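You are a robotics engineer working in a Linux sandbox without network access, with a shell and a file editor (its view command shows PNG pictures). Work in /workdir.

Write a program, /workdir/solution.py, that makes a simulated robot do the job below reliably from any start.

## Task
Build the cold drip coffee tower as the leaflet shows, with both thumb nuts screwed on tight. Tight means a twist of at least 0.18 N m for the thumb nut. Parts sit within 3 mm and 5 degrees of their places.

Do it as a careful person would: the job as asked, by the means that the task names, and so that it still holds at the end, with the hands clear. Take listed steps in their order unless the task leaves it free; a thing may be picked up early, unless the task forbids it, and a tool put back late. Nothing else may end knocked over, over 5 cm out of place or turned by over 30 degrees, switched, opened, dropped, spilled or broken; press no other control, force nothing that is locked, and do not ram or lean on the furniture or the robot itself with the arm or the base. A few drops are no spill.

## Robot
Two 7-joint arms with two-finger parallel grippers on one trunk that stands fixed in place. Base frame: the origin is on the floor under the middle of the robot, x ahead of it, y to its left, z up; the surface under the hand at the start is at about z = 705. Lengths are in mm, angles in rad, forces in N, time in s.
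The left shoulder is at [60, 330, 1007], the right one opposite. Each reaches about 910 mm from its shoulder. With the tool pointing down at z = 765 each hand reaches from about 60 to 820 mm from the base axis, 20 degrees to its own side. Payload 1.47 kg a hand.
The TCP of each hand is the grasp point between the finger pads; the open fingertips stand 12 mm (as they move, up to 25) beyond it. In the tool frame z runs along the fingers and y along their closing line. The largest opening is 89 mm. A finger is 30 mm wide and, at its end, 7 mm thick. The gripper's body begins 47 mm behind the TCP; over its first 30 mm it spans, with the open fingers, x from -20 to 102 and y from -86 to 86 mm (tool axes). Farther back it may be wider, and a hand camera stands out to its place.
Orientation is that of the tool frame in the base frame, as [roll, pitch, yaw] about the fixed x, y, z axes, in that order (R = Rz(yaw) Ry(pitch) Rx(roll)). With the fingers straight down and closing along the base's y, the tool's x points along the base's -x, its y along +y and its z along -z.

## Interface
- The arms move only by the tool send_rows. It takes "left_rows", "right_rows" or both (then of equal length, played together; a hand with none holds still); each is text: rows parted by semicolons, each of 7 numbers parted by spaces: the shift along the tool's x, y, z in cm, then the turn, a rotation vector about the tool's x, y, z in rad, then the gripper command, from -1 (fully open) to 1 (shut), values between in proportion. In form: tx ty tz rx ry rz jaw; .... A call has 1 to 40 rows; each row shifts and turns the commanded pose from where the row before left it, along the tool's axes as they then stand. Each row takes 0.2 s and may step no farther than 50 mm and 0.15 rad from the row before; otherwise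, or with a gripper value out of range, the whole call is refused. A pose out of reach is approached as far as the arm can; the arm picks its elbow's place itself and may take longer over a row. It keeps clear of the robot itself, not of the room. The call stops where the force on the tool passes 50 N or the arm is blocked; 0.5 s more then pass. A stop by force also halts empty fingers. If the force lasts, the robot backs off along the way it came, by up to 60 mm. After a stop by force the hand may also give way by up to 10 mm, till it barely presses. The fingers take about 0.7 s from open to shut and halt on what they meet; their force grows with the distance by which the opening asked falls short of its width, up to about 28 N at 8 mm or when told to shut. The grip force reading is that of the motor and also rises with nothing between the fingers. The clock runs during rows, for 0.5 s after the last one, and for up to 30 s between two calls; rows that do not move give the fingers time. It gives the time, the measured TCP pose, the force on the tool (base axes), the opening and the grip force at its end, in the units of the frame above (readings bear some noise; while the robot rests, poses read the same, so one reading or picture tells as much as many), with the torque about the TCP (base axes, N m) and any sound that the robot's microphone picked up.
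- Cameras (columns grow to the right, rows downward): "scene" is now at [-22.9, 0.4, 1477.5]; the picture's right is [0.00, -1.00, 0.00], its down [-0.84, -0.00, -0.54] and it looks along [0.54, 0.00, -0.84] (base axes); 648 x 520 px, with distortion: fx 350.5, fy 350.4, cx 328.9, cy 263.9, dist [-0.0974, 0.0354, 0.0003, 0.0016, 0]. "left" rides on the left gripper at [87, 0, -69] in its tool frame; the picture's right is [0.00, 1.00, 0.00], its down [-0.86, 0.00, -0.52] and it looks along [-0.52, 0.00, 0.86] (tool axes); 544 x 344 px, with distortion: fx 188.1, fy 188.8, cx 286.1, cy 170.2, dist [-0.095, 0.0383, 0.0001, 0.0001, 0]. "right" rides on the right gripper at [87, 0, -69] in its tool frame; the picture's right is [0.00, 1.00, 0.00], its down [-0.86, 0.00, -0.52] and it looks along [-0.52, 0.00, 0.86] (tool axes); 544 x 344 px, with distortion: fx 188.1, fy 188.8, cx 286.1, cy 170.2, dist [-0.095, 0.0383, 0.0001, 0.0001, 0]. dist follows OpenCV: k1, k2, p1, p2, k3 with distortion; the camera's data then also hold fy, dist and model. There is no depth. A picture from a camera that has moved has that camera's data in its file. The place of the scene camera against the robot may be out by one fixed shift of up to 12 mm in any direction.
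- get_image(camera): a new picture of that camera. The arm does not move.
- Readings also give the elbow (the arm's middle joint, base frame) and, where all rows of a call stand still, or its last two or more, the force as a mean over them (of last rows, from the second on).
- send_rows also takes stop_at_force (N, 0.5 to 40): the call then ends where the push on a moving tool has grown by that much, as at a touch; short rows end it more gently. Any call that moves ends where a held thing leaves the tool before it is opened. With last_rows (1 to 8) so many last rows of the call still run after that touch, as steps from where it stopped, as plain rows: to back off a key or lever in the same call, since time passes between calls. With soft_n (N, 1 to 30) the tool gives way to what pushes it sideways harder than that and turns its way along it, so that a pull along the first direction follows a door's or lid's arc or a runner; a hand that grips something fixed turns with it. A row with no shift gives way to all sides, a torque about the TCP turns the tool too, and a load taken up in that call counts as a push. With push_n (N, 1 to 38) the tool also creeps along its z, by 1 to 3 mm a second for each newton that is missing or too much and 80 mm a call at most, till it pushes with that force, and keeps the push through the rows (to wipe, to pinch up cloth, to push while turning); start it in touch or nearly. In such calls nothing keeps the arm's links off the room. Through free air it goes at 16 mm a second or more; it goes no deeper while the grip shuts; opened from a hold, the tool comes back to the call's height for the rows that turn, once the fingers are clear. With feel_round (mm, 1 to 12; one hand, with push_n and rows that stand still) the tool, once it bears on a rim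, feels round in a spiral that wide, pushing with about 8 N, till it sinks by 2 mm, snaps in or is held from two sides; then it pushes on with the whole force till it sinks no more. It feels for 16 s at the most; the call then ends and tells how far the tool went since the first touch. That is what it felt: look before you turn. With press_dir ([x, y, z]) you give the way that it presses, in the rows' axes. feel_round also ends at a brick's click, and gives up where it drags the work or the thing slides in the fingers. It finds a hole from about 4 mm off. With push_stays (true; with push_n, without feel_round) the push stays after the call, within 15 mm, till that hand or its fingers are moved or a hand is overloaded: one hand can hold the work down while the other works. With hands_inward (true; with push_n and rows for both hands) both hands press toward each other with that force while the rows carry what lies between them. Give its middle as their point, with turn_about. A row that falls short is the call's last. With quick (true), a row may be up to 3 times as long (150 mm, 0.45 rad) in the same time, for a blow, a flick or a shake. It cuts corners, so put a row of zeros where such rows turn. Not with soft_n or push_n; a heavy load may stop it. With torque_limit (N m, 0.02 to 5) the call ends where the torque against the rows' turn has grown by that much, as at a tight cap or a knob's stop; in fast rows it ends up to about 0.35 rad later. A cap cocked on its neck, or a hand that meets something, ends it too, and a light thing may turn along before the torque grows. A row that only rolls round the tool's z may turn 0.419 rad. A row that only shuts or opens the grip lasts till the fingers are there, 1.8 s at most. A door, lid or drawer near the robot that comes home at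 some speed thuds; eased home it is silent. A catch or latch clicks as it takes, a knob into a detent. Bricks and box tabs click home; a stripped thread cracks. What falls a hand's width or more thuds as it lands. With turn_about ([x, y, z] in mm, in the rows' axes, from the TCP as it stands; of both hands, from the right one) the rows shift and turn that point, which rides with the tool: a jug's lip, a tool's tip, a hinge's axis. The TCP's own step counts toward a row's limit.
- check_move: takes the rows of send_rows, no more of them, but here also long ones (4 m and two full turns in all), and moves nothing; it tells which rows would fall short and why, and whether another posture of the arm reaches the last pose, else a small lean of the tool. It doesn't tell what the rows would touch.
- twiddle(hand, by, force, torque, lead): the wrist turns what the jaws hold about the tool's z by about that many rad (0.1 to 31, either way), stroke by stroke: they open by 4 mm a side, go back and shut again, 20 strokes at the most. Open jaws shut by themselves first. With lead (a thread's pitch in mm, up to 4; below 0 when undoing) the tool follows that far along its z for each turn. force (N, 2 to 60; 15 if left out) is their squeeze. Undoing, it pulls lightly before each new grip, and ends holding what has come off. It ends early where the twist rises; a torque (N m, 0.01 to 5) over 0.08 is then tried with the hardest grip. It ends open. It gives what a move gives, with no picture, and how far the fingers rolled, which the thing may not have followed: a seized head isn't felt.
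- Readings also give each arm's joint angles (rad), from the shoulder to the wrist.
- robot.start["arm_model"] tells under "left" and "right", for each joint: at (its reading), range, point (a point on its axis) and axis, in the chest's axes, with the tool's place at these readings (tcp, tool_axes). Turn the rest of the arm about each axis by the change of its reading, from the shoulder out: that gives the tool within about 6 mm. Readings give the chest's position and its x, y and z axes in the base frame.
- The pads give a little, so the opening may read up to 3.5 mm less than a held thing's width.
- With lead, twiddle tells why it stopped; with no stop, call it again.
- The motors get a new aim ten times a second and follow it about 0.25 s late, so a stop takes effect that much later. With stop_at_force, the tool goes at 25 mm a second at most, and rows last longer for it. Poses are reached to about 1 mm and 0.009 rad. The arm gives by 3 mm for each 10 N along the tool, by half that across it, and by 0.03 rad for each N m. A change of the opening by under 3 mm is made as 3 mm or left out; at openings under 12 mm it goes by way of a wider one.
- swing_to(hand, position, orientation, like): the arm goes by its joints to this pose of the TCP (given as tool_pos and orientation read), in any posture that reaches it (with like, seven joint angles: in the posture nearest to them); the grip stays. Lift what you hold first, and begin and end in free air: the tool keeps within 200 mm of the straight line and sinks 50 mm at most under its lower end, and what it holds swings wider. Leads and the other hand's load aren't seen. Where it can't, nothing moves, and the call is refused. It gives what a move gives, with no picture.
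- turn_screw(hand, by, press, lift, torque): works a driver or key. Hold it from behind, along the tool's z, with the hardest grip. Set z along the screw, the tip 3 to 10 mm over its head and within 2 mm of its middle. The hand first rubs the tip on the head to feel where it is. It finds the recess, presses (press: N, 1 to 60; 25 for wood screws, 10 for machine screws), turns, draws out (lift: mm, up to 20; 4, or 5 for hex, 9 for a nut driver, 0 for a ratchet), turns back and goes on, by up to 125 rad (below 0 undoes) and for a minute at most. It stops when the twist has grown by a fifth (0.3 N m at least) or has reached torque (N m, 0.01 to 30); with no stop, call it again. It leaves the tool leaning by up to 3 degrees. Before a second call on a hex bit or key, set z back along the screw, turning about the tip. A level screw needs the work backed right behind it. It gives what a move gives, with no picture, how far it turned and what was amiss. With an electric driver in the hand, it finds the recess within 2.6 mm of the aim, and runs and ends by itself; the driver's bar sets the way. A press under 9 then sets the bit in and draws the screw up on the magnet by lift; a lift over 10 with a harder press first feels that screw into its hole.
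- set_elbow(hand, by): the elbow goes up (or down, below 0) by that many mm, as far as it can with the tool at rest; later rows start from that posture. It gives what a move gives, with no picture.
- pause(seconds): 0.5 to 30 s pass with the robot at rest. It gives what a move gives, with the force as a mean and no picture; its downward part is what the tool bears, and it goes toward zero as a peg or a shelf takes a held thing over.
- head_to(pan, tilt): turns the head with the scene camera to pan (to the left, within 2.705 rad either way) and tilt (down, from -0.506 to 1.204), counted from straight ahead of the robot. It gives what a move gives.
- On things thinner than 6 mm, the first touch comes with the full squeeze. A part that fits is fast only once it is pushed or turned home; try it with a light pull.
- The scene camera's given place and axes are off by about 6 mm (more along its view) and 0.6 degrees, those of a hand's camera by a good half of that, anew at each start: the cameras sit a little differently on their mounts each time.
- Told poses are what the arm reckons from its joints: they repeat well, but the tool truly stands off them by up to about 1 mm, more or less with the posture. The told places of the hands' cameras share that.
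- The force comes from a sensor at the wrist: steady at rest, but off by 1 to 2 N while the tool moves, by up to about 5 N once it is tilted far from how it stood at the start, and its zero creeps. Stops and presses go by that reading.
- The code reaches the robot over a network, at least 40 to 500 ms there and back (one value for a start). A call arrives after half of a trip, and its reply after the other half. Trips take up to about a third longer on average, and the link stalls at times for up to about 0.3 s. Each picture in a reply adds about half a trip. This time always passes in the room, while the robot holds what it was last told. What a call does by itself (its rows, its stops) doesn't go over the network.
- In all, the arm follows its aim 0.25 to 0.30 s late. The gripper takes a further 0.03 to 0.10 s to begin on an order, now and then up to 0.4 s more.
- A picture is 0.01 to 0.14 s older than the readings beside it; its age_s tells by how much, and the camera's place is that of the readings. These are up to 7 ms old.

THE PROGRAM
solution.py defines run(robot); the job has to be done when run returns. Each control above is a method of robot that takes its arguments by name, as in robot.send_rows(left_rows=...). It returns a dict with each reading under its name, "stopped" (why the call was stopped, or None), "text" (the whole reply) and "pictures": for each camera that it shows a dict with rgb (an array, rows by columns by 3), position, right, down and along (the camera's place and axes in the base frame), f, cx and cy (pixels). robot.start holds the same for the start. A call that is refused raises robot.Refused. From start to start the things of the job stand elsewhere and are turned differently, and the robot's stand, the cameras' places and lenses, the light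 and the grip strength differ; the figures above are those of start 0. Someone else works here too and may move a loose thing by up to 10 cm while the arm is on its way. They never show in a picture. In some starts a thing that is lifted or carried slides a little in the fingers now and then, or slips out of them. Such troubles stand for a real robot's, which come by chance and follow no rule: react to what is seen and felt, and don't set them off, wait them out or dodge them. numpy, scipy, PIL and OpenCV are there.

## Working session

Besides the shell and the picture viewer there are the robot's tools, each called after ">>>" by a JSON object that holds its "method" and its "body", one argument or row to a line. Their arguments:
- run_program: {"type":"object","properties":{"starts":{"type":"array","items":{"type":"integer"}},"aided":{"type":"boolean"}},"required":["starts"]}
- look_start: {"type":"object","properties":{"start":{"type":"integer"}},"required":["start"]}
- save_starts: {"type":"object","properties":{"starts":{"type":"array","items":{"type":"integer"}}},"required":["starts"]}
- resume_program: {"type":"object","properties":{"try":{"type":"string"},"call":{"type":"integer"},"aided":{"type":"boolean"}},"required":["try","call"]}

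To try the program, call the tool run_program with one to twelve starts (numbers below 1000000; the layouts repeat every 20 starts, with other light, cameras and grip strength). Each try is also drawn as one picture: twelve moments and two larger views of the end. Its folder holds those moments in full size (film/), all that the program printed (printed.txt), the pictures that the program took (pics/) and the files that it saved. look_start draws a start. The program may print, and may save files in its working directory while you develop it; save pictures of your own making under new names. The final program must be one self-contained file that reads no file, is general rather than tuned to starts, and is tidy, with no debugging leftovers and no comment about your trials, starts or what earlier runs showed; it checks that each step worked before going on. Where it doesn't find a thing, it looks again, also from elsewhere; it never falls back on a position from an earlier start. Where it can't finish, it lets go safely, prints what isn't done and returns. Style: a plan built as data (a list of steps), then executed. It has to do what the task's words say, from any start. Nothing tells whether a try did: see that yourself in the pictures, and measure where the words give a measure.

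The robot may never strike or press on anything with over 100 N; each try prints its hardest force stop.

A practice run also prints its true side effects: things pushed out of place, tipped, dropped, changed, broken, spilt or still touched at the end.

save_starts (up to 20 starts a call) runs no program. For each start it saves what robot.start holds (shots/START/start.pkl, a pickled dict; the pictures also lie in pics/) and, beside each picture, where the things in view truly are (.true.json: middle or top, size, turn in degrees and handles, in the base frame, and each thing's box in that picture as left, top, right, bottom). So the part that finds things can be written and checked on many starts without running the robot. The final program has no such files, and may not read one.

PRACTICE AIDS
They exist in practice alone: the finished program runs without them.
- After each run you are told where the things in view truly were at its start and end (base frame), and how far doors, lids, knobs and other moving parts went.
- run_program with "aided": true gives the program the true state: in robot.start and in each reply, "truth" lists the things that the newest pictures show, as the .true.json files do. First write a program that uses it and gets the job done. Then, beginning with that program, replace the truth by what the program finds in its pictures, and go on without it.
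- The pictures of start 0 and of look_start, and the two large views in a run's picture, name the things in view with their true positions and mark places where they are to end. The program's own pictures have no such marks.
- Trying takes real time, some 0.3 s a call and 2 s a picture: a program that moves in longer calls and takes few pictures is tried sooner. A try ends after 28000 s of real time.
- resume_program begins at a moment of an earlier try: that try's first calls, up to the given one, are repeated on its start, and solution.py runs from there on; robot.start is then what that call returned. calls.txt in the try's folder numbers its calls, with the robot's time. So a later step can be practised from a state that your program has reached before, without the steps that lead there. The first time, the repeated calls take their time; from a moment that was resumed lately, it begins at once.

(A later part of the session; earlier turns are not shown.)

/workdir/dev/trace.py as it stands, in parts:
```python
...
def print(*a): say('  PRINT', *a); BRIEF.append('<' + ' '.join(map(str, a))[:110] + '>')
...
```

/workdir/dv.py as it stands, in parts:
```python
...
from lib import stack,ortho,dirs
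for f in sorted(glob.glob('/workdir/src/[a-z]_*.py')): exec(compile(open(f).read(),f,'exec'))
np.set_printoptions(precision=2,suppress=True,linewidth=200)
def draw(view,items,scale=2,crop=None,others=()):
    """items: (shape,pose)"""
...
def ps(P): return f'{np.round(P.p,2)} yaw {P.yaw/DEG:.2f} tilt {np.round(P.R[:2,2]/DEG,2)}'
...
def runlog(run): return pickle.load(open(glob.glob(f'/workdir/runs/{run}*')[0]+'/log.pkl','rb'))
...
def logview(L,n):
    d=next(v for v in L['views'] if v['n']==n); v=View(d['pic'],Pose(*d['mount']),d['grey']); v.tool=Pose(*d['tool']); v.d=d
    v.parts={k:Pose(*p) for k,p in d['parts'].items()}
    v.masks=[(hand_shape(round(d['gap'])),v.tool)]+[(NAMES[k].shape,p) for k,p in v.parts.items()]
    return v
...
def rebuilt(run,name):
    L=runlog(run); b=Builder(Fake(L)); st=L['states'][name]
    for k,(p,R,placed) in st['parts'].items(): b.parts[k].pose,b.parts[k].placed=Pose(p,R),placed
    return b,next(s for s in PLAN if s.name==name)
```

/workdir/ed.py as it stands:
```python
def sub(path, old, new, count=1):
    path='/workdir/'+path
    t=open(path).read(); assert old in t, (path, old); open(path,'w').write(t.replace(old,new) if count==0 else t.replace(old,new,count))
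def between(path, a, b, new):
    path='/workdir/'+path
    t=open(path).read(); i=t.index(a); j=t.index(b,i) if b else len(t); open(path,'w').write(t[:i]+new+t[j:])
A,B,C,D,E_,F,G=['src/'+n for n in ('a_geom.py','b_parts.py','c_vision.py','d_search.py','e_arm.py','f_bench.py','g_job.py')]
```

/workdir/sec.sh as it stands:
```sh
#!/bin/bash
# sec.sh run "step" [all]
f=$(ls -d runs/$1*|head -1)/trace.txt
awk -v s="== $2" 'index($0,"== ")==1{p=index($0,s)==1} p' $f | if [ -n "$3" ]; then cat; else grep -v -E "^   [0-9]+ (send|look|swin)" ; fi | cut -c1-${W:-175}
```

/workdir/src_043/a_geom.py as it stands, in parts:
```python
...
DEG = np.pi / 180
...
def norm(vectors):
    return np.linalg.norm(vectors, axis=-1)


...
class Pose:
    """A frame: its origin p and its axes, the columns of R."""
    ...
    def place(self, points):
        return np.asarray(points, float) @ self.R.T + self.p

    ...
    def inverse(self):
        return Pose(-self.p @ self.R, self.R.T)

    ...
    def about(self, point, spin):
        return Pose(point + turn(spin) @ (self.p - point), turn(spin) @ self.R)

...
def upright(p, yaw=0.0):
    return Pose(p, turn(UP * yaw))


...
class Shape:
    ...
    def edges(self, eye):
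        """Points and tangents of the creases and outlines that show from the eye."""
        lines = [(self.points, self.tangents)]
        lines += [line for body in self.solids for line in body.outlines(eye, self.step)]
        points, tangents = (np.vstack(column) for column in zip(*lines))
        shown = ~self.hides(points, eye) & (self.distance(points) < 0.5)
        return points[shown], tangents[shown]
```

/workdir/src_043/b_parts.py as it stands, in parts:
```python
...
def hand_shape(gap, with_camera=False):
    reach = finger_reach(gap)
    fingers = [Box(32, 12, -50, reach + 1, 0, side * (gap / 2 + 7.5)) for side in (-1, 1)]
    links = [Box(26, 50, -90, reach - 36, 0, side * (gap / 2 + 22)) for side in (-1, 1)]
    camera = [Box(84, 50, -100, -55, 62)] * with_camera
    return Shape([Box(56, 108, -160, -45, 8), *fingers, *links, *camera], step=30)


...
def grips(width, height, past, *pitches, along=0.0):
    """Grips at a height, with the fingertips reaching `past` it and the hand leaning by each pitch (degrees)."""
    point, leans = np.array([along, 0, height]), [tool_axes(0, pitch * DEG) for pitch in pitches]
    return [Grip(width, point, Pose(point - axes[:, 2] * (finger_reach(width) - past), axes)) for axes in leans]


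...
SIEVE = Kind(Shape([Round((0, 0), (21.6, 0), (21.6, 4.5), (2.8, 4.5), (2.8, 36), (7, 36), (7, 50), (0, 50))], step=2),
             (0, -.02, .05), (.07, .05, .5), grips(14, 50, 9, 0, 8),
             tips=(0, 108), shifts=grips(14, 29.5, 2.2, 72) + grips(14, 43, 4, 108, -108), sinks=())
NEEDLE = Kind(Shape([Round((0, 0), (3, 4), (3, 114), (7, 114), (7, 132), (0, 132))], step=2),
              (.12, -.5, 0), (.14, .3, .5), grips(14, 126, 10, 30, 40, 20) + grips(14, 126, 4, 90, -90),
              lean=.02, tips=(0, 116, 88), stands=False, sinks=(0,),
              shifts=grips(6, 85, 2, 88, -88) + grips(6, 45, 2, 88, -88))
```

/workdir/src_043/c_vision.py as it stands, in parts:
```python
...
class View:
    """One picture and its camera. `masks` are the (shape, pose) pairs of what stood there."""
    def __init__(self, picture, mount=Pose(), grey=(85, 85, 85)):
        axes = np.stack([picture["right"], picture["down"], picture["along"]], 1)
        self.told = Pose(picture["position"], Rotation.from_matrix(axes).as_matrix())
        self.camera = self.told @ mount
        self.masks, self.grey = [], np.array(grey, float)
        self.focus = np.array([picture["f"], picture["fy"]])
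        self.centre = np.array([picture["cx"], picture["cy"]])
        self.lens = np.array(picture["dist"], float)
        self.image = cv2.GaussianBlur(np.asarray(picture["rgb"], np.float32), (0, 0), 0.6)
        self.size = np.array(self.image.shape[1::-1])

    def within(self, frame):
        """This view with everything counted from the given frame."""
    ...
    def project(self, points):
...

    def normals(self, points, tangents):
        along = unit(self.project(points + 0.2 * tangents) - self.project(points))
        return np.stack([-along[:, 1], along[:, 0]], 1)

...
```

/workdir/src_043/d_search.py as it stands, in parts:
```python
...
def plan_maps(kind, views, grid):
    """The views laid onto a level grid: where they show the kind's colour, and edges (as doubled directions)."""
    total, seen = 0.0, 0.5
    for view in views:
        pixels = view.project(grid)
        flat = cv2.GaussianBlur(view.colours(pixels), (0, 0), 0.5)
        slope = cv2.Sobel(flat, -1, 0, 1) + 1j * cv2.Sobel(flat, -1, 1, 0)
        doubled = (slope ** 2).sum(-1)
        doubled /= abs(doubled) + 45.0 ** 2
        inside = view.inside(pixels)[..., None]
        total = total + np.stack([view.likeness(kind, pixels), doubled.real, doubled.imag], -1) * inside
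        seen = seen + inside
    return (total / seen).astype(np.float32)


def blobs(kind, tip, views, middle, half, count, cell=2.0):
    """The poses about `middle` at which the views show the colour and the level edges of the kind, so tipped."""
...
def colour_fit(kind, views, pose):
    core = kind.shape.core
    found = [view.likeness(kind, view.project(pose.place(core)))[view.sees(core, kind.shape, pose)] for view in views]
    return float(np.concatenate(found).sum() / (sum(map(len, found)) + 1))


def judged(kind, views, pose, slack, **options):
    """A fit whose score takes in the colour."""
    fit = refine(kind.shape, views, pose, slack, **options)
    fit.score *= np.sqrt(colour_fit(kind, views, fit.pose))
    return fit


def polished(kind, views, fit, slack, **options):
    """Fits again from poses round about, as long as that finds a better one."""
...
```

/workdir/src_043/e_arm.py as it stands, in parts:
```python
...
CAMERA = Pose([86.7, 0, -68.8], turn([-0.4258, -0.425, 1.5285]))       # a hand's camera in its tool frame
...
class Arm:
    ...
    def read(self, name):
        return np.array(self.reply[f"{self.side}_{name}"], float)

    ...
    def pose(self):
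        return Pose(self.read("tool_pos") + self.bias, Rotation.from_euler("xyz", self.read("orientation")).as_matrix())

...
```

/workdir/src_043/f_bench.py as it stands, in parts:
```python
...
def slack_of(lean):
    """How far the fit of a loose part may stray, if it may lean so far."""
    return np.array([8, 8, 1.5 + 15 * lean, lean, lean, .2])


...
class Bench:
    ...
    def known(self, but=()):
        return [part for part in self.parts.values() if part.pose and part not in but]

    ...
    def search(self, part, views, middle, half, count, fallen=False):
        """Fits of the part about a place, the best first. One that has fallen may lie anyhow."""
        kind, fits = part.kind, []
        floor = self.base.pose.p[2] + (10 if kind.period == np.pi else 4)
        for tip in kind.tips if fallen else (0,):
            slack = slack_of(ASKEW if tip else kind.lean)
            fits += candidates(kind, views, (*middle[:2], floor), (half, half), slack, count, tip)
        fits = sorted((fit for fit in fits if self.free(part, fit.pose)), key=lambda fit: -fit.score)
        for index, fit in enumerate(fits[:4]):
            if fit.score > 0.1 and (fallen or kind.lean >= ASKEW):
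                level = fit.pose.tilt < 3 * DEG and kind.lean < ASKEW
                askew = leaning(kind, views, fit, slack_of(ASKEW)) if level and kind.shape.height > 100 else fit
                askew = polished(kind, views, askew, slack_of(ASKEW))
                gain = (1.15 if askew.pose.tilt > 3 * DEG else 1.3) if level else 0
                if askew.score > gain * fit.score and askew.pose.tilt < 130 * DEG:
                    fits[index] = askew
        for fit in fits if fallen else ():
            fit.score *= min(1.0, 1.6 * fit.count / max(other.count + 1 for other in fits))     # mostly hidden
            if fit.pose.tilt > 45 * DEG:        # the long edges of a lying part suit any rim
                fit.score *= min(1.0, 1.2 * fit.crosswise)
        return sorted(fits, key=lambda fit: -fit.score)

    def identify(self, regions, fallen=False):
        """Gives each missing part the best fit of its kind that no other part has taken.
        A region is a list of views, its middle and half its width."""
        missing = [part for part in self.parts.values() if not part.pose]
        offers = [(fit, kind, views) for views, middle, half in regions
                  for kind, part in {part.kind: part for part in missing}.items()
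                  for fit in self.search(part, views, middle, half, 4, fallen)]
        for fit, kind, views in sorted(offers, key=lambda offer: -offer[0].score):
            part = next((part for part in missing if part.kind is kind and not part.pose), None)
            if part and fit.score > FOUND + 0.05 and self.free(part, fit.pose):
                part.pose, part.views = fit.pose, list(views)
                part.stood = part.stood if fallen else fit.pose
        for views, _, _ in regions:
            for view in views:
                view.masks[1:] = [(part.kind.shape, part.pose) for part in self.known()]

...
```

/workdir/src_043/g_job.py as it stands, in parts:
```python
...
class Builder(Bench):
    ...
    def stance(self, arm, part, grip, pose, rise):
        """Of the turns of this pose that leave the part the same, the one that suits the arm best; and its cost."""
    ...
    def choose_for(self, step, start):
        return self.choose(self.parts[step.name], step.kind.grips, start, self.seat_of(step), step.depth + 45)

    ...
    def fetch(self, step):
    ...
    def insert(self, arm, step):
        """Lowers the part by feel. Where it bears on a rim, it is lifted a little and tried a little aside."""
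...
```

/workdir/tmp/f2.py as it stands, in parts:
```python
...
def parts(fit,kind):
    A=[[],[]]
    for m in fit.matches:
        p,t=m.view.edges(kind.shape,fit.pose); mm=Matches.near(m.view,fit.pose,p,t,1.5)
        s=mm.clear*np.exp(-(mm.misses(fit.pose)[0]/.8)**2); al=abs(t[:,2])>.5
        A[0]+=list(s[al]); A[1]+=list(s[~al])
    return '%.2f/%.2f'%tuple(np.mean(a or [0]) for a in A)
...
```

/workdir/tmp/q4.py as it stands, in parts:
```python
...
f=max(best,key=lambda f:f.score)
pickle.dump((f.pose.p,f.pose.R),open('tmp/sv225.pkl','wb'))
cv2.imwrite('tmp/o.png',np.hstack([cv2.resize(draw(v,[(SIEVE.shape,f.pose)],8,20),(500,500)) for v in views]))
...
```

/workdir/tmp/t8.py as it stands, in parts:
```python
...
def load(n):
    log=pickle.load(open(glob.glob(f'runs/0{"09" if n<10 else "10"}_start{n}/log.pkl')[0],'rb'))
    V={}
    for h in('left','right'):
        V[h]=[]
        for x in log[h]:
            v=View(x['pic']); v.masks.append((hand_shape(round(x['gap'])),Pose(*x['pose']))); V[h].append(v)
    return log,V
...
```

```bash
cd /workdir && cat > tmp/q7.py <<'EOF'
exec(open('/workdir/dv.py').read())
import os,re
def survey_views(d,L,side,idx=(7,8,9)):
    fs=sorted(glob.glob(f'{d}/pics/*_{side}.json'))[1:11]
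    v0=next(v for v in L['views'] if v['side']==side); out=[]
    for f in (fs[i] for i in idx):
        p=json.load(open(f)); p['rgb']=cv2.imread(f[:-4]+'png')[:,:,::-1]
        v=View(p,Pose(*v0['mount']),v0['grey']); v.masks=[(hand_shape(89),v.told@CAMERA.inverse())]; out.append(v)
    return out
if __name__=='__main__':
  for d in sorted(glob.glob('runs/04[123]*')):
    run=os.path.basename(d); L=runlog(run); V=survey_views(d,L,'left')
    st=L['states']['drip jug']['parts']; P=Pose(*st['valve needle'][:2])
    f0=judged(NEEDLE,V,P,slack_of(.02),spans=(2,1.5,1.5))
    f1=polished(NEEDLE,V,f0,slack_of(.02))
    top=P.place([0,0,132]); f2=max([judged(NEEDLE,V,upright(top-[0,0,132],0).about(top,np.array([a,b,0])),slack_of(.02),spans=(3,2,1.5,1.5)) for a in (-.03,0,.03) for b in (-.03,0,.03)],key=lambda f:f.score)
    print(run[-3:],' | '.join(f'{f.score:.2f} {np.round(f.pose.p,0)} {np.round(f.pose.R[:2,2]/DEG,1)}' for f in (f0,f1,f2)))
    if run.endswith('238'):
        cv2.imwrite('tmp/o.png',np.vstack([np.hstack([cv2.resize(draw(v,[(NEEDLE.shape,f.pose)],8,14),(500,500)) for v in V]) for f in (f0,f2)]))
EOF
OMP_NUM_THREADS=1 python3 tmp/q7.py
```

```text
200 0.34 [414. 200. 705.] [ 1.9 -1.7] | 0.37 [416. 207. 709.] [ 1.5 -3.3] | 0.35 [414. 200. 704.] [ 1.8 -1.6]
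201 0.38 [448. 246. 707.] [1.5 0.3] | 0.38 [448. 246. 707.] [1.5 0.3] | 0.38 [447. 246. 707.] [ 1.7 -0.1]
202 0.44 [530. 249. 708.] [1.4 1.3] | 0.45 [530. 249. 709.] [1.2 1.3] | 0.44 [530. 249. 709.] [1.2 1.3]
203 0.41 [466.  99. 709.] [1.6 0. ] | 0.41 [466.  99. 709.] [1.6 0. ] | 0.42 [466.  99. 709.] [1.4 0.1]
204 0.43 [481.  89. 708.] [1.6 0.7] | 0.43 [481.  89. 708.] [1.6 0.7] | 0.43 [481.  89. 708.] [1.6 0.6]
205 0.40 [405. 102. 710.] [ 1.6 -0.1] | 0.40 [405. 102. 710.] [ 1.6 -0.1] | 0.40 [405. 102. 709.] [ 1.6 -0.1]
206 0.41 [427. 151. 705.] [ 2.3 -0.6] | 0.41 [427. 151. 705.] [ 2.3 -0.6] | 0.41 [427. 151. 705.] [ 2.2 -0.5]
207 0.40 [464. 253. 707.] [2.3 0.7] | 0.40 [464. 253. 707.] [2.3 0.7] | 0.40 [465. 253. 706.] [1.8 0.4]
208 0.40 [391. 151. 707.] [1.9 0.7] | 0.40 [391. 151. 707.] [1.9 0.7] | 0.40 [391. 151. 708.] [1.8 0.9]
209 0.47 [569. 146. 709.] [1.2 0.9] | 0.47 [569. 146. 709.] [1.2 0.9] | 0.47 [569. 147. 709.] [1.2 0.8]
210 0.41 [565. 188. 707.] [2.  0.9] | 0.41 [565. 188. 707.] [2.  0.9] | 0.41 [566. 188. 708.] [1.6 1.3]
211 0.37 [514. 144. 708.] [1.8 0.2] | 0.37 [514. 144. 708.] [1.8 0.2] | 0.37 [514. 143. 708.] [1.8 0.2]
212 0.43 [572.  93. 707.] [1.7 0.4] | 0.43 [572.  93. 707.] [1.7 0.4] | 0.43 [573.  93. 707.] [1.3 0.5]
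213 0.46 [265.  62. 705.] [-0.5  0.8] | 0.52 [268.  63. 705.] [-0.7  1.3] | 0.49 [268.  64. 705.] [-1.9  0.3]
214 0.40 [465. 148. 709.] [2.4 1.5] | 0.40 [465. 148. 709.] [2.4 1.5] | 0.40 [466. 148. 709.] [2.2 1.3]
215 0.38 [542. 252. 708.] [2.  0.6] | 0.38 [542. 252. 708.] [2.  0.6] | 0.38 [542. 252. 708.] [1.9 0.6]
216 0.38 [442. 149. 709.] [1.9 0.8] | 0.38 [442. 149. 709.] [1.9 0.8] | 0.38 [443. 149. 709.] [1.9 1.1]
217 0.38 [528. 297. 704.] [ 1.2 -0.6] | 0.38 [528. 297. 704.] [ 1.2 -0.6] | 0.38 [528. 295. 708.] [1.2 1.2]
218 0.39 [428. 246. 707.] [ 2.  -0.3] | 0.39 [428. 246. 707.] [ 2.  -0.3] | 0.41 [428. 245. 708.] [1.8 0.4]
219 0.51 [480. 250. 708.] [1.8 0.6] | 0.51 [480. 250. 708.] [1.8 0.6] | 0.51 [480. 250. 708.] [1.8 0.6]
221 0.44 [447. 247. 705.] [ 2.1 -0.5] | 0.44 [447. 247. 705.] [ 2.1 -0.5] | 0.45 [447. 249. 705.] [ 2.  -1.2]
226 0.38 [428. 148. 707.] [1.2 0.1] | 0.38 [428. 148. 707.] [1.2 0.1] | 0.39 [428. 147. 709.] [1.2 1.1]
227 0.43 [465. 251. 709.] [1.4 1.3] | 0.43 [465. 251. 709.] [1.4 1.3] | 0.43 [465. 252. 709.] [1.4 1.1]
229 0.41 [567. 149. 705.] [ 1.2 -0.6] | 0.41 [567. 149. 705.] [ 1.2 -0.6] | 0.41 [568. 147. 707.] [1.  0.5]
225 0.42 [406. 100. 709.] [2.1 0.1] | 0.42 [406. 100. 709.] [2.1 0.1] | 0.42 [406. 100. 708.] [ 2.1 -0.1]
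230 0.44 [564. 189. 707.] [2.  0.9] | 0.44 [564. 189. 707.] [2.  0.9] | 0.44 [565. 189. 707.] [1.9 0.8]
231 0.36 [516. 142. 705.] [ 1.2 -0.1] | 0.37 [516. 142. 709.] [1.1 0.3] | 0.36 [516. 142. 705.] [1.2 0.1]
232 0.46 [573.  93. 708.] [1.2 1.1] | 0.46 [573.  93. 708.] [1.2 1.1] | 0.46 [572.  93. 708.] [1.3 1. ]
233 0.44 [519. 152. 709.] [1.6 0.8] | 0.44 [519. 152. 709.] [1.6 0.8] | 0.44 [519. 152. 709.] [1.6 0.7]
234 0.39 [467. 152. 705.] [ 2.1 -1.5] | 0.39 [467. 152. 705.] [ 2.1 -1.5] | 0.39 [467. 152. 705.] [ 1.9 -1.4]
235 0.44 [543. 253. 708.] [ 1.8 -0.1] | 0.44 [543. 253. 708.] [ 1.8 -0.1] | 0.44 [543. 252. 708.] [1.6 0.4]
236 0.42 [444. 148. 708.] [1.2 1.3] | 0.42 [444. 148. 708.] [1.2 1.3] | 0.42 [444. 149. 708.] [1.3 1.1]
237 0.42 [530. 295. 707.] [0.8 0.6] | 0.42 [530. 295. 707.] [0.8 0.6] | 0.43 [530. 295. 707.] [0.7 0.9]
238 0.34 [436. 239. 707.] [-2.7  3.3] | 0.43 [427. 244. 709.] [2.2 1. ] | 0.43 [427. 246. 705.] [ 2.4 -0.5]
239 0.34 [479. 251. 706.] [ 1.9 -0. ] | 0.36 [480. 248. 710.] [1.6 1.9] | 0.36 [480. 248. 709.] [1.5 2. ]
256 0.42 [444. 150. 707.] [ 1.8 -0.3] | 0.44 [444. 150. 707.] [ 1.6 -0. ] | 0.44 [444. 150. 707.] [1.5 0.1]
```

View /workdir/tmp/o.png

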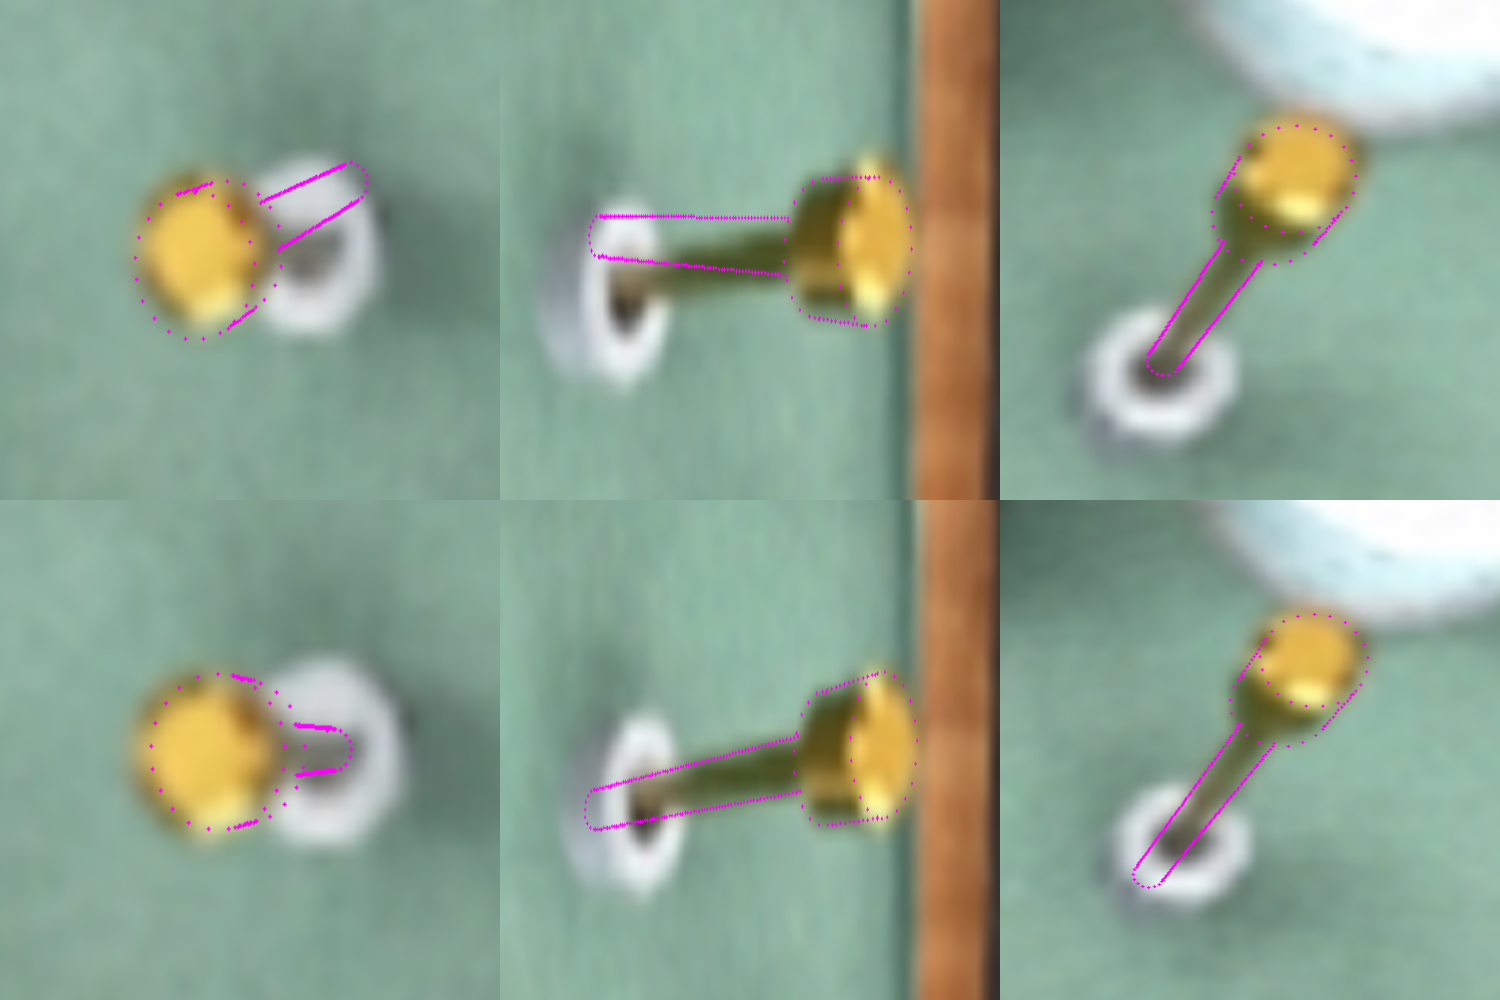

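```bash
cd /workdir && cp -r src src_043b && OMP_NUM_THREADS=1 timeout 550 python3 tmp/f1.py 036_start143 036_start148 037_start143 038_start143 040_start103 040_start118 > tmp/f_before.txt 2>&1 &
cd /workdir && OMP_NUM_THREADS=1 timeout 550 python3 tmp/f1.py 026_start9 026_start10 032_start107 025_start7 034_start123 043_start237 043_start239 043_start238 043_start225 > tmp/f_before2.txt 2>&1; wait; cat tmp/f_before.txt tmp/f_before2.txt
```

```text
Traceback (most recent call last):
  File "/workdir/tmp/f1.py", line 21, in <module>
    for L,name,near,ns in cases(run):
                          ~~~~~^^^^^
  File "/workdir/tmp/f1.py", line 4, in cases
    L=runlog(run); lines=open(glob.glob(f'runs/{run}*')[0]+'/trace.txt').read().splitlines(); out=[]
  File "<string>", line 26, in runlog
FileNotFoundError: [Errno 2] No such file or directory: '/workdir/runs/026_start9/log.pkl'
```

```bash
cd /workdir && sed -i "s#glob.glob('/workdir/src/\[a-z\]_\*.py')#glob.glob('/workdir/'+__import__('os').environ.get('SRC','src')+'/[a-z]_*.py')#" dv.py && head -4 dv.py && ls runs/0[23]*/log.pkl | tr '\n' ' '; ps aux --sort=-%cpu | head -5 | cut -c1-150
(SRC=src_043b OMP_NUM_THREADS=1 nohup python3 -u tmp/f1.py 043_start225 043_start237 043_start239 043_start238 040_start103 040_start118 037_start143 038_start143 036_start148 034_start123 036_start143 > tmp/f_before.txt 2>&1 &)
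```

```text
import glob,pickle,json,sys,time
import lib
from lib import stack,ortho,dirs
for f in sorted(glob.glob('/workdir/'+__import__('os').environ.get('SRC','src')+'/[a-z]_*.py')): exec(compile(open(f).read(),f,'exec'))
runs/024_start2/log.pkl runs/024_start3/log.pkl runs/024_start4/log.pkl runs/024_start7/log.pkl runs/028_start111/log.pkl runs/029_start109/log.pkl runs/036_start143/log.pkl runs/036_start148/log.pkl runs/037_start143/log.pkl runs/038_start143/log.pkl runs/039_start143/log.pkl USER       PID %CPU %MEM    VSZ   RSS TTY      STAT START   TIME COMMAND
root         1  0.5  0.3  65884 13360 ?        S<Ll 02:35   4:47 /process_api --firecracker-init --addr 0.0.0.0:2024 --max-ws-buffer-size 32768 --bloc
root      5102  0.4  0.0      0     0 ?        I    16:47   0:04 [kdamond.0]
root      4986  0.0  0.0      0     0 ?        I    15:48   0:01 [kworker/0:0-events]
```

```bash
cd /workdir && cat > tmp/e58.py <<'EOF'
import sys; sys.path.insert(0,'/workdir')
from ed import *
sub(C,'''        self.size = np.array(self.image.shape[1::-1])
''','''        self.size = np.array(self.image.shape[1::-1])
        self.unexplained = np.ones(self.image.shape[:2], np.float32)
''')
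sub(C,'''    def normals(self, points, tangents):''','''    def explain(self, shape, pose):
        """Marks the edges of a known thing, so that a search passes over them."""
        for column, row in self.project(pose.place(self.edges(shape, pose)[0])):
            cv2.circle(self.unexplained, (round(column), round(row)), 2, 0, -1)

    def normals(self, points, tangents):''')
sub(D,'''        doubled /= abs(doubled) + 45.0 ** 2
''','''        doubled /= abs(doubled) + 45.0 ** 2
        doubled *= cv2.remap(view.unexplained, pixels.astype(np.float32), None, cv2.INTER_LINEAR)
''')
sub(F,'''        missing = [part for part in self.parts.values() if not part.pose]
''','''        missing = [part for part in self.parts.values() if not part.pose]
        for view, part in product(chain(*(region[0] for region in regions)), self.known()) if fallen else ():
            view.explain(part.kind.shape, part.pose)
''')
sub(F,'askew.pose.tilt < 130 * DEG','askew.pose.tilt < (max(kind.tips) + 40) * DEG')
sub(B,'tips=(0, 108), shifts','tips=(0, 140, 108), shifts')
EOF
python3 tmp/e58.py; cat > tmp/q8.py <<'EOF'
exec(open('/workdir/dv.py').read())
L=runlog('043_start225'); b,step=rebuilt('043_start225','sieve disc')
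p=b.parts['sieve disc']; p.pose=None
views=[logview(L,n) for n in (257,259,261)]
t=time.time()
for v in views:
    for q in b.known(): v.explain(q.kind.shape,q.pose)
print(time.time()-t)
cv2.imwrite('tmp/o.png',cv2.resize(np.clip(views[0].image*(.3+.7*views[0].unexplained[...,None]),0,255).astype(np.uint8)[:,:,::-1],None,fx=2,fy=2))
near=np.array([367,-119,705.])
for tone,spread in (((0,-.02,.05),(.07,.05,.5)),((.04,-.04,-.1),(.08,.06,.55))):
    SIEVE.tone,SIEVE.spread=tone,spread
    for tip in (108,140):
        print(tip,[round(norm(P.place([0,0,25])-[419,-41,729])) for P in blobs(SIEVE,tip,views,(367,-119,709),(200,200),10)])
    t=time.time()
    fits=b.search(p,views,near,200,4,True)
    print(time.time()-t)
    for f in fits[:4]: print('  ',round(f.score,2),f.count,round(f.crosswise,2),np.round(f.pose.place([0,0,25])),round(f.pose.tilt/DEG),f.pose.R[:,2],round(colour_fit(SIEVE,views,f.pose),2))
EOF
OMP_NUM_THREADS=1 python3 tmp/q8.py
```

```text
0.42372918128967285
108 [61, 76, 86, 101, 168, 46, 97, 29, 83, 117, 152, 187, 274, 46, 15, 183, 76, 176, 20, 64]
140 [85, 283, 302, 293, 283, 150, 56, 291, 246, 99, 123, 75, 171, 278, 80, 60, 94, 283, 61, 313]
16.231775999069214
   0.17 680 1.37 [ 329. -315.  727.] 133 [ 0.01  0.74 -0.68] 0.42
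   0.14 238 0.94 [ 483. -323.  727.] 2 [-0.01  0.03  1.  ] 0.67
   0.11 169 0.97 [ 477. -319.  723.] 157 [ 0.4  -0.02 -0.92] 0.7
   0.07 629 1.36 [ 300. -309.  729.] 140 [-0.02  0.64 -0.77] 0.3
108 [61, 13, 76, 86, 83, 101, 187, 168, 17, 274, 97, 46, 28, 46, 48, 183, 76, 35, 31, 49]
140 [8, 85, 302, 26, 241, 283, 249, 22, 293, 283, 99, 150, 75, 321, 290, 80, 291, 162, 56, 254]
17.151188135147095
   0.44 362 0.96 [419. -41. 729.] 139 [-0.03  0.66 -0.75] 0.5
   0.39 270 0.99 [420. -50. 730.] 155 [ 0.03  0.42 -0.91] 0.48
   0.24 238 0.94 [ 483. -323.  727.] 2 [-0.01  0.03  1.  ] 0.59
   0.2 169 0.97 [ 477. -319.  723.] 157 [ 0.4  -0.02 -0.92] 0.61
```

```bash
cd /workdir && python3 - <<'EOF'
import sys; sys.path.insert(0,'/workdir')
from ed import *
sub(B,'(0, -.02, .05), (.07, .05, .5), grips(14, 50','(.04, -.04, -.1), (.08, .06, .55), grips(14, 50')
EOF
cat > tmp/q9.py <<'EOF'
exec(open('/workdir/dv.py').read())
b,step=rebuilt('043_start225','sieve disc')
p=b.parts['sieve disc']; p.stood=p.pose; p.pose=Pose(*pickle.load(open('tmp/sv225.pkl','rb')))
print('direct',b.choose_for(step,p.pose))
G=[*p.kind.grips,*p.kind.shifts]
for g in G:
    for arm in b.arms:
        c,tk=b.stance(arm,p,g,p.pose,80); print(G.index(g),arm.side,c,tk and (np.round((tk@g.tool).p),np.round((tk@g.tool).R[:,2],2)))
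def pick(part,arm,grip,tk): print('pick',arm.side,G.index(grip),ps(tk))
def sd(arm,put): print('set',ps(put),put.tilt/DEG); p.pose=put
b.pick,b.set_down=pick,sd
b.fetch(step)
EOF
OMP_NUM_THREADS=1 python3 tmp/q9.py; cat tmp/f_before.txt
```

```text
direct None
0 left inf None
0 right inf None
1 left inf None
1 right inf None
2 left inf None
2 right inf None
3 left inf None
3 right inf None
4 left inf None
4 right inf None
grounds cup        31s 0.49 n761 t0 d81 e- | 0.27 n662 t124 d86 e- | 0.24 n704 t128 d80 e- | 0.22 n662 t101 d96 e-
sieve disc          4s 
sieve disc         12s 0.22 n393 t0 d88 e- | 0.21 n510 t110 d142 e- | 0.20 n643 t102 d99 e- | 0.17 n454 t114 d247 e-
sieve disc         10s 0.27 n388 t0 d87 e- | 0.18 n502 t102 d143 e- | 0.16 n307 t119 d251 e- | 0.16 n607 t107 d47 e-
sieve disc         10s 0.24 n637 t111 d19 e- | 0.22 n577 t0 d110 e- | 0.19 n666 t103 d74 e- | 0.16 n391 t0 d195 e-Traceback (most recent call last):
  File "/workdir/tmp/q9.py", line 12, in <module>
    b.fetch(step)
    ~~~~~~~^^^^^^
  File "/workdir/src/g_job.py", line 208, in fetch
    self.relay(part, step)
    ~~~~~~~~~~^^^^^^^^^^^^
  File "/workdir/src/g_job.py", line 198, in relay
    raise Trouble(f"the {step.name} is out of reach")
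Trouble: the sieve disc is out of reach
```

```bash
cd /workdir && sed -i 's/^G=\[/SIEVE.shifts=SIEVE.shifts+grips(43,2.2,6,100,-100,115,-115,130,-130)\nG=[/' tmp/q9.py && OMP_NUM_THREADS=1 python3 tmp/q9.py 2>&1 | tail -22; cat tmp/f_before.txt | tail -n +6; grep -n "def tool_axes" -A5 src/a_geom.py
```

```text
2 right inf None
3 left inf None
3 right inf None
4 left inf None
4 right inf None
5 left inf None
5 right inf None
6 left inf None
6 right inf None
7 left 15.79461229897107 (array([420., -48., 762.]), array([-0.01, -0.4 , -0.92]))
7 right 13.147455310441313 (array([420., -48., 762.]), array([-0.01, -0.4 , -0.92]))
8 left inf None
8 right inf None
9 left inf None
9 right inf None
10 left inf None
10 right inf None
pick right 7 [419.88 -57.07 747.59] yaw -89.15 tilt [-2.05 37.76]
set [438.23 199.02 731.59] yaw -0.00 tilt [-54.49   0.  ] 108.0
pick left 2 [438.23 199.02 731.59] yaw -0.00 tilt [-54.49   0.  ]
set [414.46 199.01 709.49] yaw -45.00 tilt [0. 0.] 0.0
pick left 0 [414.46 199.01 709.49] yaw -15.00 tilt [0. 0.]
flask shelf        17s 0.75 n1207 t1 d3 e- | 0.75 n1206 t1 d3 e- | 0.74 n1207 t1 d3 e- | 0.74 n1209 t1 d3 e-
second thumb nut    9s 0.50 n315 t114 d97 e- | 0.42 n353 t0 d94 e- | 0.18 n318 t85 d82 e- | 0.16 n332 t105 d116 e-
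valve needle       22s 0.36 n601 t1 d0 e- | 0.16 n738 t89 d126 e- | 0.15 n614 t117 d134 e- | 0.15 n652 t113 d144 e-
valve needle       21s 0.41 n598 t2 d7 e- | 0.22 n737 t100 d106 e- | 0.18 n745 t94 d111 e- | 0.17 n553 t119 d146 e-
first thumb nut     9s 0.44 n320 t99 d84 e- | 0.41 n325 t97 d84 e- | 0.39 n350 t0 d83 e- | 0.12 n335 t92 d68 e-
first thumb nut    10s 0.43 n350 t0 d1 e- | 0.40 n325 t102 d1 e- | 0.39 n329 t91 d1 e- | 0.13 n242 t0 d155 e-
second thumb nut   12s 0.42 n350 t0 d1 e- | 0.39 n323 t106 d1 e- | 0.39 n325 t100 d1 e- | 0.38 n327 t100 d2 e-
99:def tool_axes(heading, pitch=0.0):
100-    """Fingers down, the camera toward the heading, and the fingers leaning that way by the pitch."""
101-    return turn(UP * heading) @ turn([0, -pitch, 0]) @ np.diag([1.0, -1.0, -1.0])
102-
103-
104-# ---------------------------------------------------------------- shapes
```

```bash
cd /workdir && W=150 ./sec.sh 043_start239 "first thumb nut" | head -24;  W=150 ./sec.sh 043_start237 "second thumb nut" | head -40; cat tmp/f_before.txt | tail -n +13
```

```text
== first thumb nut at call 352
  pick first thumb nut right grip 0 [ 449.1 -394.1  709.4] y-0.0 t[0. 0.] tilt 0
  stays True [0.51] 0.54
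  track first thumb nut moved [ 1.6 -0.8 -0.1] [ 450.7 -394.9  709.3] y-0.0 t[0. 0.] true None
  stays False [0.0] 0
  PRINT first thumb nut: the first thumb nut was not where it had been
  find_again first thumb nut [ 450.7 -394.9  718.3]
  found again [ 493.  -333.1  715.7] y-124.1 t[29.  48.6] tilt 99 true None
  pick first thumb nut right grip 2 [ 493.  -333.1  715.7] y-124.1 t[29.  48.6] tilt 99
  stays False [0.26] 0.49
  PRINT first thumb nut: the first thumb nut was not where it had been
  find_again first thumb nut [ 497.5 -325.5  714.3]
  found again [ 497.6 -326.4  706.3] y0.0 t[-0. -0.] tilt 0 true None
  pick first thumb nut right grip 0 [ 497.6 -326.4  706.3] y0.0 t[-0. -0.] tilt 0
  stays True [0.51] 0.5
  track first thumb nut moved [-0.4 -0.3  0. ] [ 497.2 -326.7  706.3] y0.0 t[-0. -0.] true None
  stays True [0.53] 0.55
  track first thumb nut moved [-0.7 -0.1  0.1] [ 496.5 -326.8  706.4] y0.0 t[-0. -0.] true None
  track first thumb nut moved [-0.4 -0.2  0.2] [ 496.1 -327.   706.6] y0.0 t[-0. -0.] true None
  held d [0. 0. 0.] [0. 0. 0.] is [ 407.1  -87.8 1016.8] y20.5 t[0.4 0.2] 0.73 0.74  true None
  seat d [ 0.9 -1.1 -0. ] [473.5 -65.1 962.2] y80.6 t[0. 0.] 
  held d [0. 0. 0.] [0. 0. 0.] is [474.  -65.1 991.7] y20.5 t[-0.2 -0.4] 0.74 0.74  true None
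  seat d [-0.8  1.2 -0. ] [472.7 -63.9 962.1] y80.3 t[0. 0.] 
  held d [0. 0. 0.] [0. 0. 0.] is [472.5 -63.8 980.1] y21.0 t[-0.3  0.2] 0.74 0.74  true None
== second thumb nut at call 490
  pick second thumb nut right grip 0 [ 537.8 -335.1  709.2] y0.0 t[-0. -0.] tilt 0
  stays True [0.47] 0.5
  track second thumb nut moved [ 0.4 -0.2 -0.1] [ 538.1 -335.3  709.1] y0.0 t[-0. -0.] true None
  stays True [0.52] 0.52
  track second thumb nut moved [-0.2 -0.1 -0. ] [ 538.  -335.4  709.1] y-0.0 t[-0. -0.] true None
  track second thumb nut moved [-0.1 -0.   0.1] [ 537.8 -335.5  709.1] y-0.1 t[-0.1 -0. ] true None
  set_down [433.5  48.8 705.5] y60.0 t[0. 0.]
  held d [0. 0. 0.] [0. 0. 0.] is [434.1  48.  781.2] y60.2 t[-0.   0.1] 0.72 0.73  true None
  lowered to -0.2 for -8 STOP
  pick second thumb nut left grip 0 [434.1  49.5 705.5] y-60.0 t[0. 0.] tilt 0
  stays True [0.5] 0.55
  track second thumb nut moved [-0.4 -0.8  0. ] [433.7  48.7 705.5] y-60.0 t[-0.  0.] true None
  stays False [0.04] 0
  PRINT second thumb nut: the second thumb nut was not where it had been
  find_again second thumb nut [433.7  48.7 714.5]
  found again [367.  -17.7 708.6] y0.0 t[ 0. -0.] tilt 0 true None
  pick second thumb nut left grip 0 [367.  -17.7 708.6] y-30.0 t[ 0. -0.] tilt 0
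  stays True [0.58] 0.6
  track second thumb nut moved [-0.5 -0.7 -0. ] [366.5 -18.4 708.6] y-30.0 t[ 0. -0.] true None
  stays True [0.49] 0.5
  track second thumb nut moved [ 0.3 -0.4 -0.1] [366.8 -18.7 708.5] y-30.0 t[ 0. -0.] true None
  track second thumb nut moved [ 0.1 -0.3 -0.1] [366.9 -19.  708.3] y-30.0 t[ 0.1 -0.1] true None
  held d [-0.1  0.  -2.7] [-0.  0.  0.] is [ 484.3  134.9 1015.1] y-13.0 t[ 0.1 -0.1] 0.27 0.67 SLID true None
  seat d [ 1.  -0.8  0. ] [553.7 117.5 962.8] y91.7 t[0. 0.] 
  held d [0. 0. 0.] [0. 0. 0.] is [553.1 117.1 993. ] y-13.5 t[ 0.1 -0.1] 0.68 0.68  true None
  seat d [ 0.1 -0.1  0. ] [553.7 117.4 962.8] y91.8 t[0. 0.] 
  held d [0. 0. 0.] [0. 0. 0.] is [554.  116.9 980.7] y-13.1 t[0.  0.4] 0.65 0.66  true None
  seat d [-1.6 -0.4 -0. ] [552.2 117.  962.7] y91.7 t[0. 0.] 
  lined up, off [ 0.  -0.5 -0. ]
  lowered to 10.5 for -5.0 STOP
  placed [552.  116.1 963. ] y5.1 t[ 0. -0.] off [-0.2 -0.9  0.3] [0.54] true None
sieve disc          6s 0.57 n554 t0 d3 e- | 0.02 n127 t101 d147 e- | 0.01 n147 t108 d153 e- | 0.00 n45 t109 d145 e-
```

```bash
cd /workdir && W=150 ./sec.sh 043_start237 "valve needle" | head -24; grep -h -A2 "stays False" runs/04[123]*/trace.txt | grep -v "^--" | paste - - - | cut -c1-200; grep -h -A14 "stays False" runs/04[123]*/trace.txt | grep "found again" | cut -c1-80
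```

```text
== valve needle at call 676
  pick valve needle left grip 0 [529.6 295.6 706.4] y0.1 t[0.9 0.2] tilt 1
  stays True [0.37] 0.38
  track valve needle moved [ 0.5 -1.   0.1] [530.1 294.7 706.5] y1.6 t[0.5 1.1] true None
  stays False [0.3] 0.45
  PRINT valve needle: the valve needle was not where it had been
  find_again valve needle [530.7 296.  774.5]
  found again [515.7 293.5 708. ] y0.1 t[6.9 1.5] tilt 7 true None
  pick valve needle left grip 0 [515.7 293.5 708. ] y30.3 t[6.9 1.5] tilt 7
  stays True [0.51] 0.3
  track valve needle moved [-0.  -0.1  0. ] [515.6 293.4 708. ] y30.3 t[6.9 1.6] true None
  stays True [0.29] 0.31
  track valve needle moved [-0.   0.3 -0.1] [515.6 293.6 707.9] y30.3 t[7.  1.4] true None
  track valve needle moved [-0.3 -2.9 -0.1] [515.4 290.8 707.7] y30.4 t[7.  2.6] true None
  PRINT valve needle: the valve needle slipped out of the fingers
  find_again valve needle [523.8 294.2 800. ]
  found again [522.  285.7 707. ] y-0.1 t[-1.4  2. ] tilt 2 true None
  pick valve needle left grip 0 [522.  285.7 707. ] y-30.1 t[-1.4  2. ] tilt 2
  stays True [0.5] 0.56
  track valve needle moved [1.4 0.4 0.1] [523.4 286.1 707.1] y-27.7 t[-2.2  1.9] true None
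  stays True [0.42] 0.52
  track valve needle moved [0.8 0.8 0.1] [524.2 287.  707.2] y-25.9 t[-2.6  1.6] true None
  track valve needle moved [ 1.6 -0.9  0.6] [525.8 286.1 707.8] y-25.8 t[-3.4  2. ] true None
  held d [0. 0. 0.] [0. 0. 0.] is [ 484.3   63.6 1089.3] y-13.1 t[-0.2  0. ] 0.35 0.36  true None
  stays False [0.41] 0.5	  PRINT valve needle: the valve needle was not where it had been	  find_again valve needle [416.7 198.  772.7]
  stays False [0.02] 0	  PRINT drip jug: the drip jug was not where it had been	  find_again drip jug [623.9 201.4 748.3]
  stays False [0.02] 0	  PRINT water flask: the water flask was not where it had been	  find_again water flask [545.4 255.9 760.1]
  stays False [0.05] 0	  PRINT cup shelf: the cup shelf was not where it had been	  find_again cup shelf [ 278.9 -229.2  720.3]
  stays False [0.11] 0	  PRINT water flask: the water flask was not where it had been	  find_again water flask [656.1 342.  760.8]
  stays False [0.04] 0	  PRINT jug funnel: the jug funnel was not where it had been	  find_again jug funnel [478.1  56.6 718. ]
  stays False [0.05] 0	  PRINT valve needle: the valve needle was not where it had been	  find_again valve needle [262.9  61.9 773. ]
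  stays False [0.0] 0	  PRINT flask lid: the flask lid was not where it had been	  find_again flask lid [405.  309.9 717.8]
  stays False [0.01] 0	  PRINT flask lid: the flask lid was not where it had been	  find_again flask lid [327.4 382.4 718.1]
  stays False [0.32] 0.48	  PRINT valve needle: the valve needle was not where it had been	  find_again valve needle [429.7 148.6 775. ]
  stays False [0.0] 0	  PRINT second thumb nut: the second thumb nut was not where it had been	  find_again second thumb nut [ 581.5 -497.3  717.4]
  stays False [0.01] 0	  PRINT grounds cup: the grounds cup was not where it had been	  find_again grounds cup [506.6 140.  741.2]
  stays False [0.07] 0	  PRINT sieve disc: the sieve disc was not where it had been	  find_again sieve disc [694.4  95.  724.4]
  stays False [0.05] 0	  PRINT sieve disc: the sieve disc was not where it had been	  find_again sieve disc [693.1  96.  722.4]
  stays False [0.14] 0	  PRINT sieve disc: the sieve disc was not where it had been	  find_again sieve disc [716.9  62.1 728. ]
  stays False [0.01] 0	  PRINT jug funnel: the jug funnel was not where it had been	  find_again jug funnel [477.7  57.4 718.3]
  stays False [0.04] 0	  PRINT second thumb nut: the second thumb nut was not where it had been	  find_again second thumb nut [433.7  48.7 714.5]
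  stays False [0.3] 0.45	  PRINT valve needle: the valve needle was not where it had been	  find_again valve needle [530.7 296.  774.5]
  stays False [0.0] 0	  PRINT first thumb nut: the first thumb nut was not where it had been	  find_again first thumb nut [ 450.7 -394.9  718.3]
  stays False [0.26] 0.49	  PRINT first thumb nut: the first thumb nut was not where it had been	  find_again first thumb nut [ 497.5 -325.5  714.3]
  found again [414.9 197.  702.9] y-0.1 t[1.4 1.3] tilt 2 true None
  found again [562.5 200.5 708.9] y0.0 t[ 0. -0.] tilt 0 true None
  found again [495.8 230.9 727.6] y-147.5 t[-42.2 -26.6] tilt 61 true None
  found again [ 278.7 -148.5  704.7] y94.7 t[-4.1 -0.3] tilt 4 true None
  found again [637.4 322.3 708.9] y-0.0 t[-0.  0.] tilt 0 true None
  found again [503.5  38.5 707.4] y-0.8 t[-2.5  8.1] tilt 8 true None
  found again [423.7 261.9 707.8] y-0.2 t[ 1.7 -3.4] tilt 4 true None
  found again [355.2 289.8 707.8] y0.1 t[ 0.4 -1.7] tilt 2 true None
  found again [426.7 145.2 707.4] y-0.1 t[2.  1.9] tilt 3 true None
  found again [ 649.5 -477.9  706.1] y-0.0 t[-0. -0.] tilt 0 true None
  found again [460.7  73.6 709. ] y-0.0 t[-0. -0.] tilt 0 true None
  found again [569.9  39.9 708.5] y-0.0 t[-0. -0.] tilt 0 true None
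  found again [515.7 293.5 708. ] y0.1 t[6.9 1.5] tilt 7 true None
  found again [ 493.  -333.1  715.7] y-124.1 t[29.  48.6] tilt 99 true None
  found again [ 497.6 -326.4  706.3] y0.0 t[-0. -0.] tilt 0 true None
```

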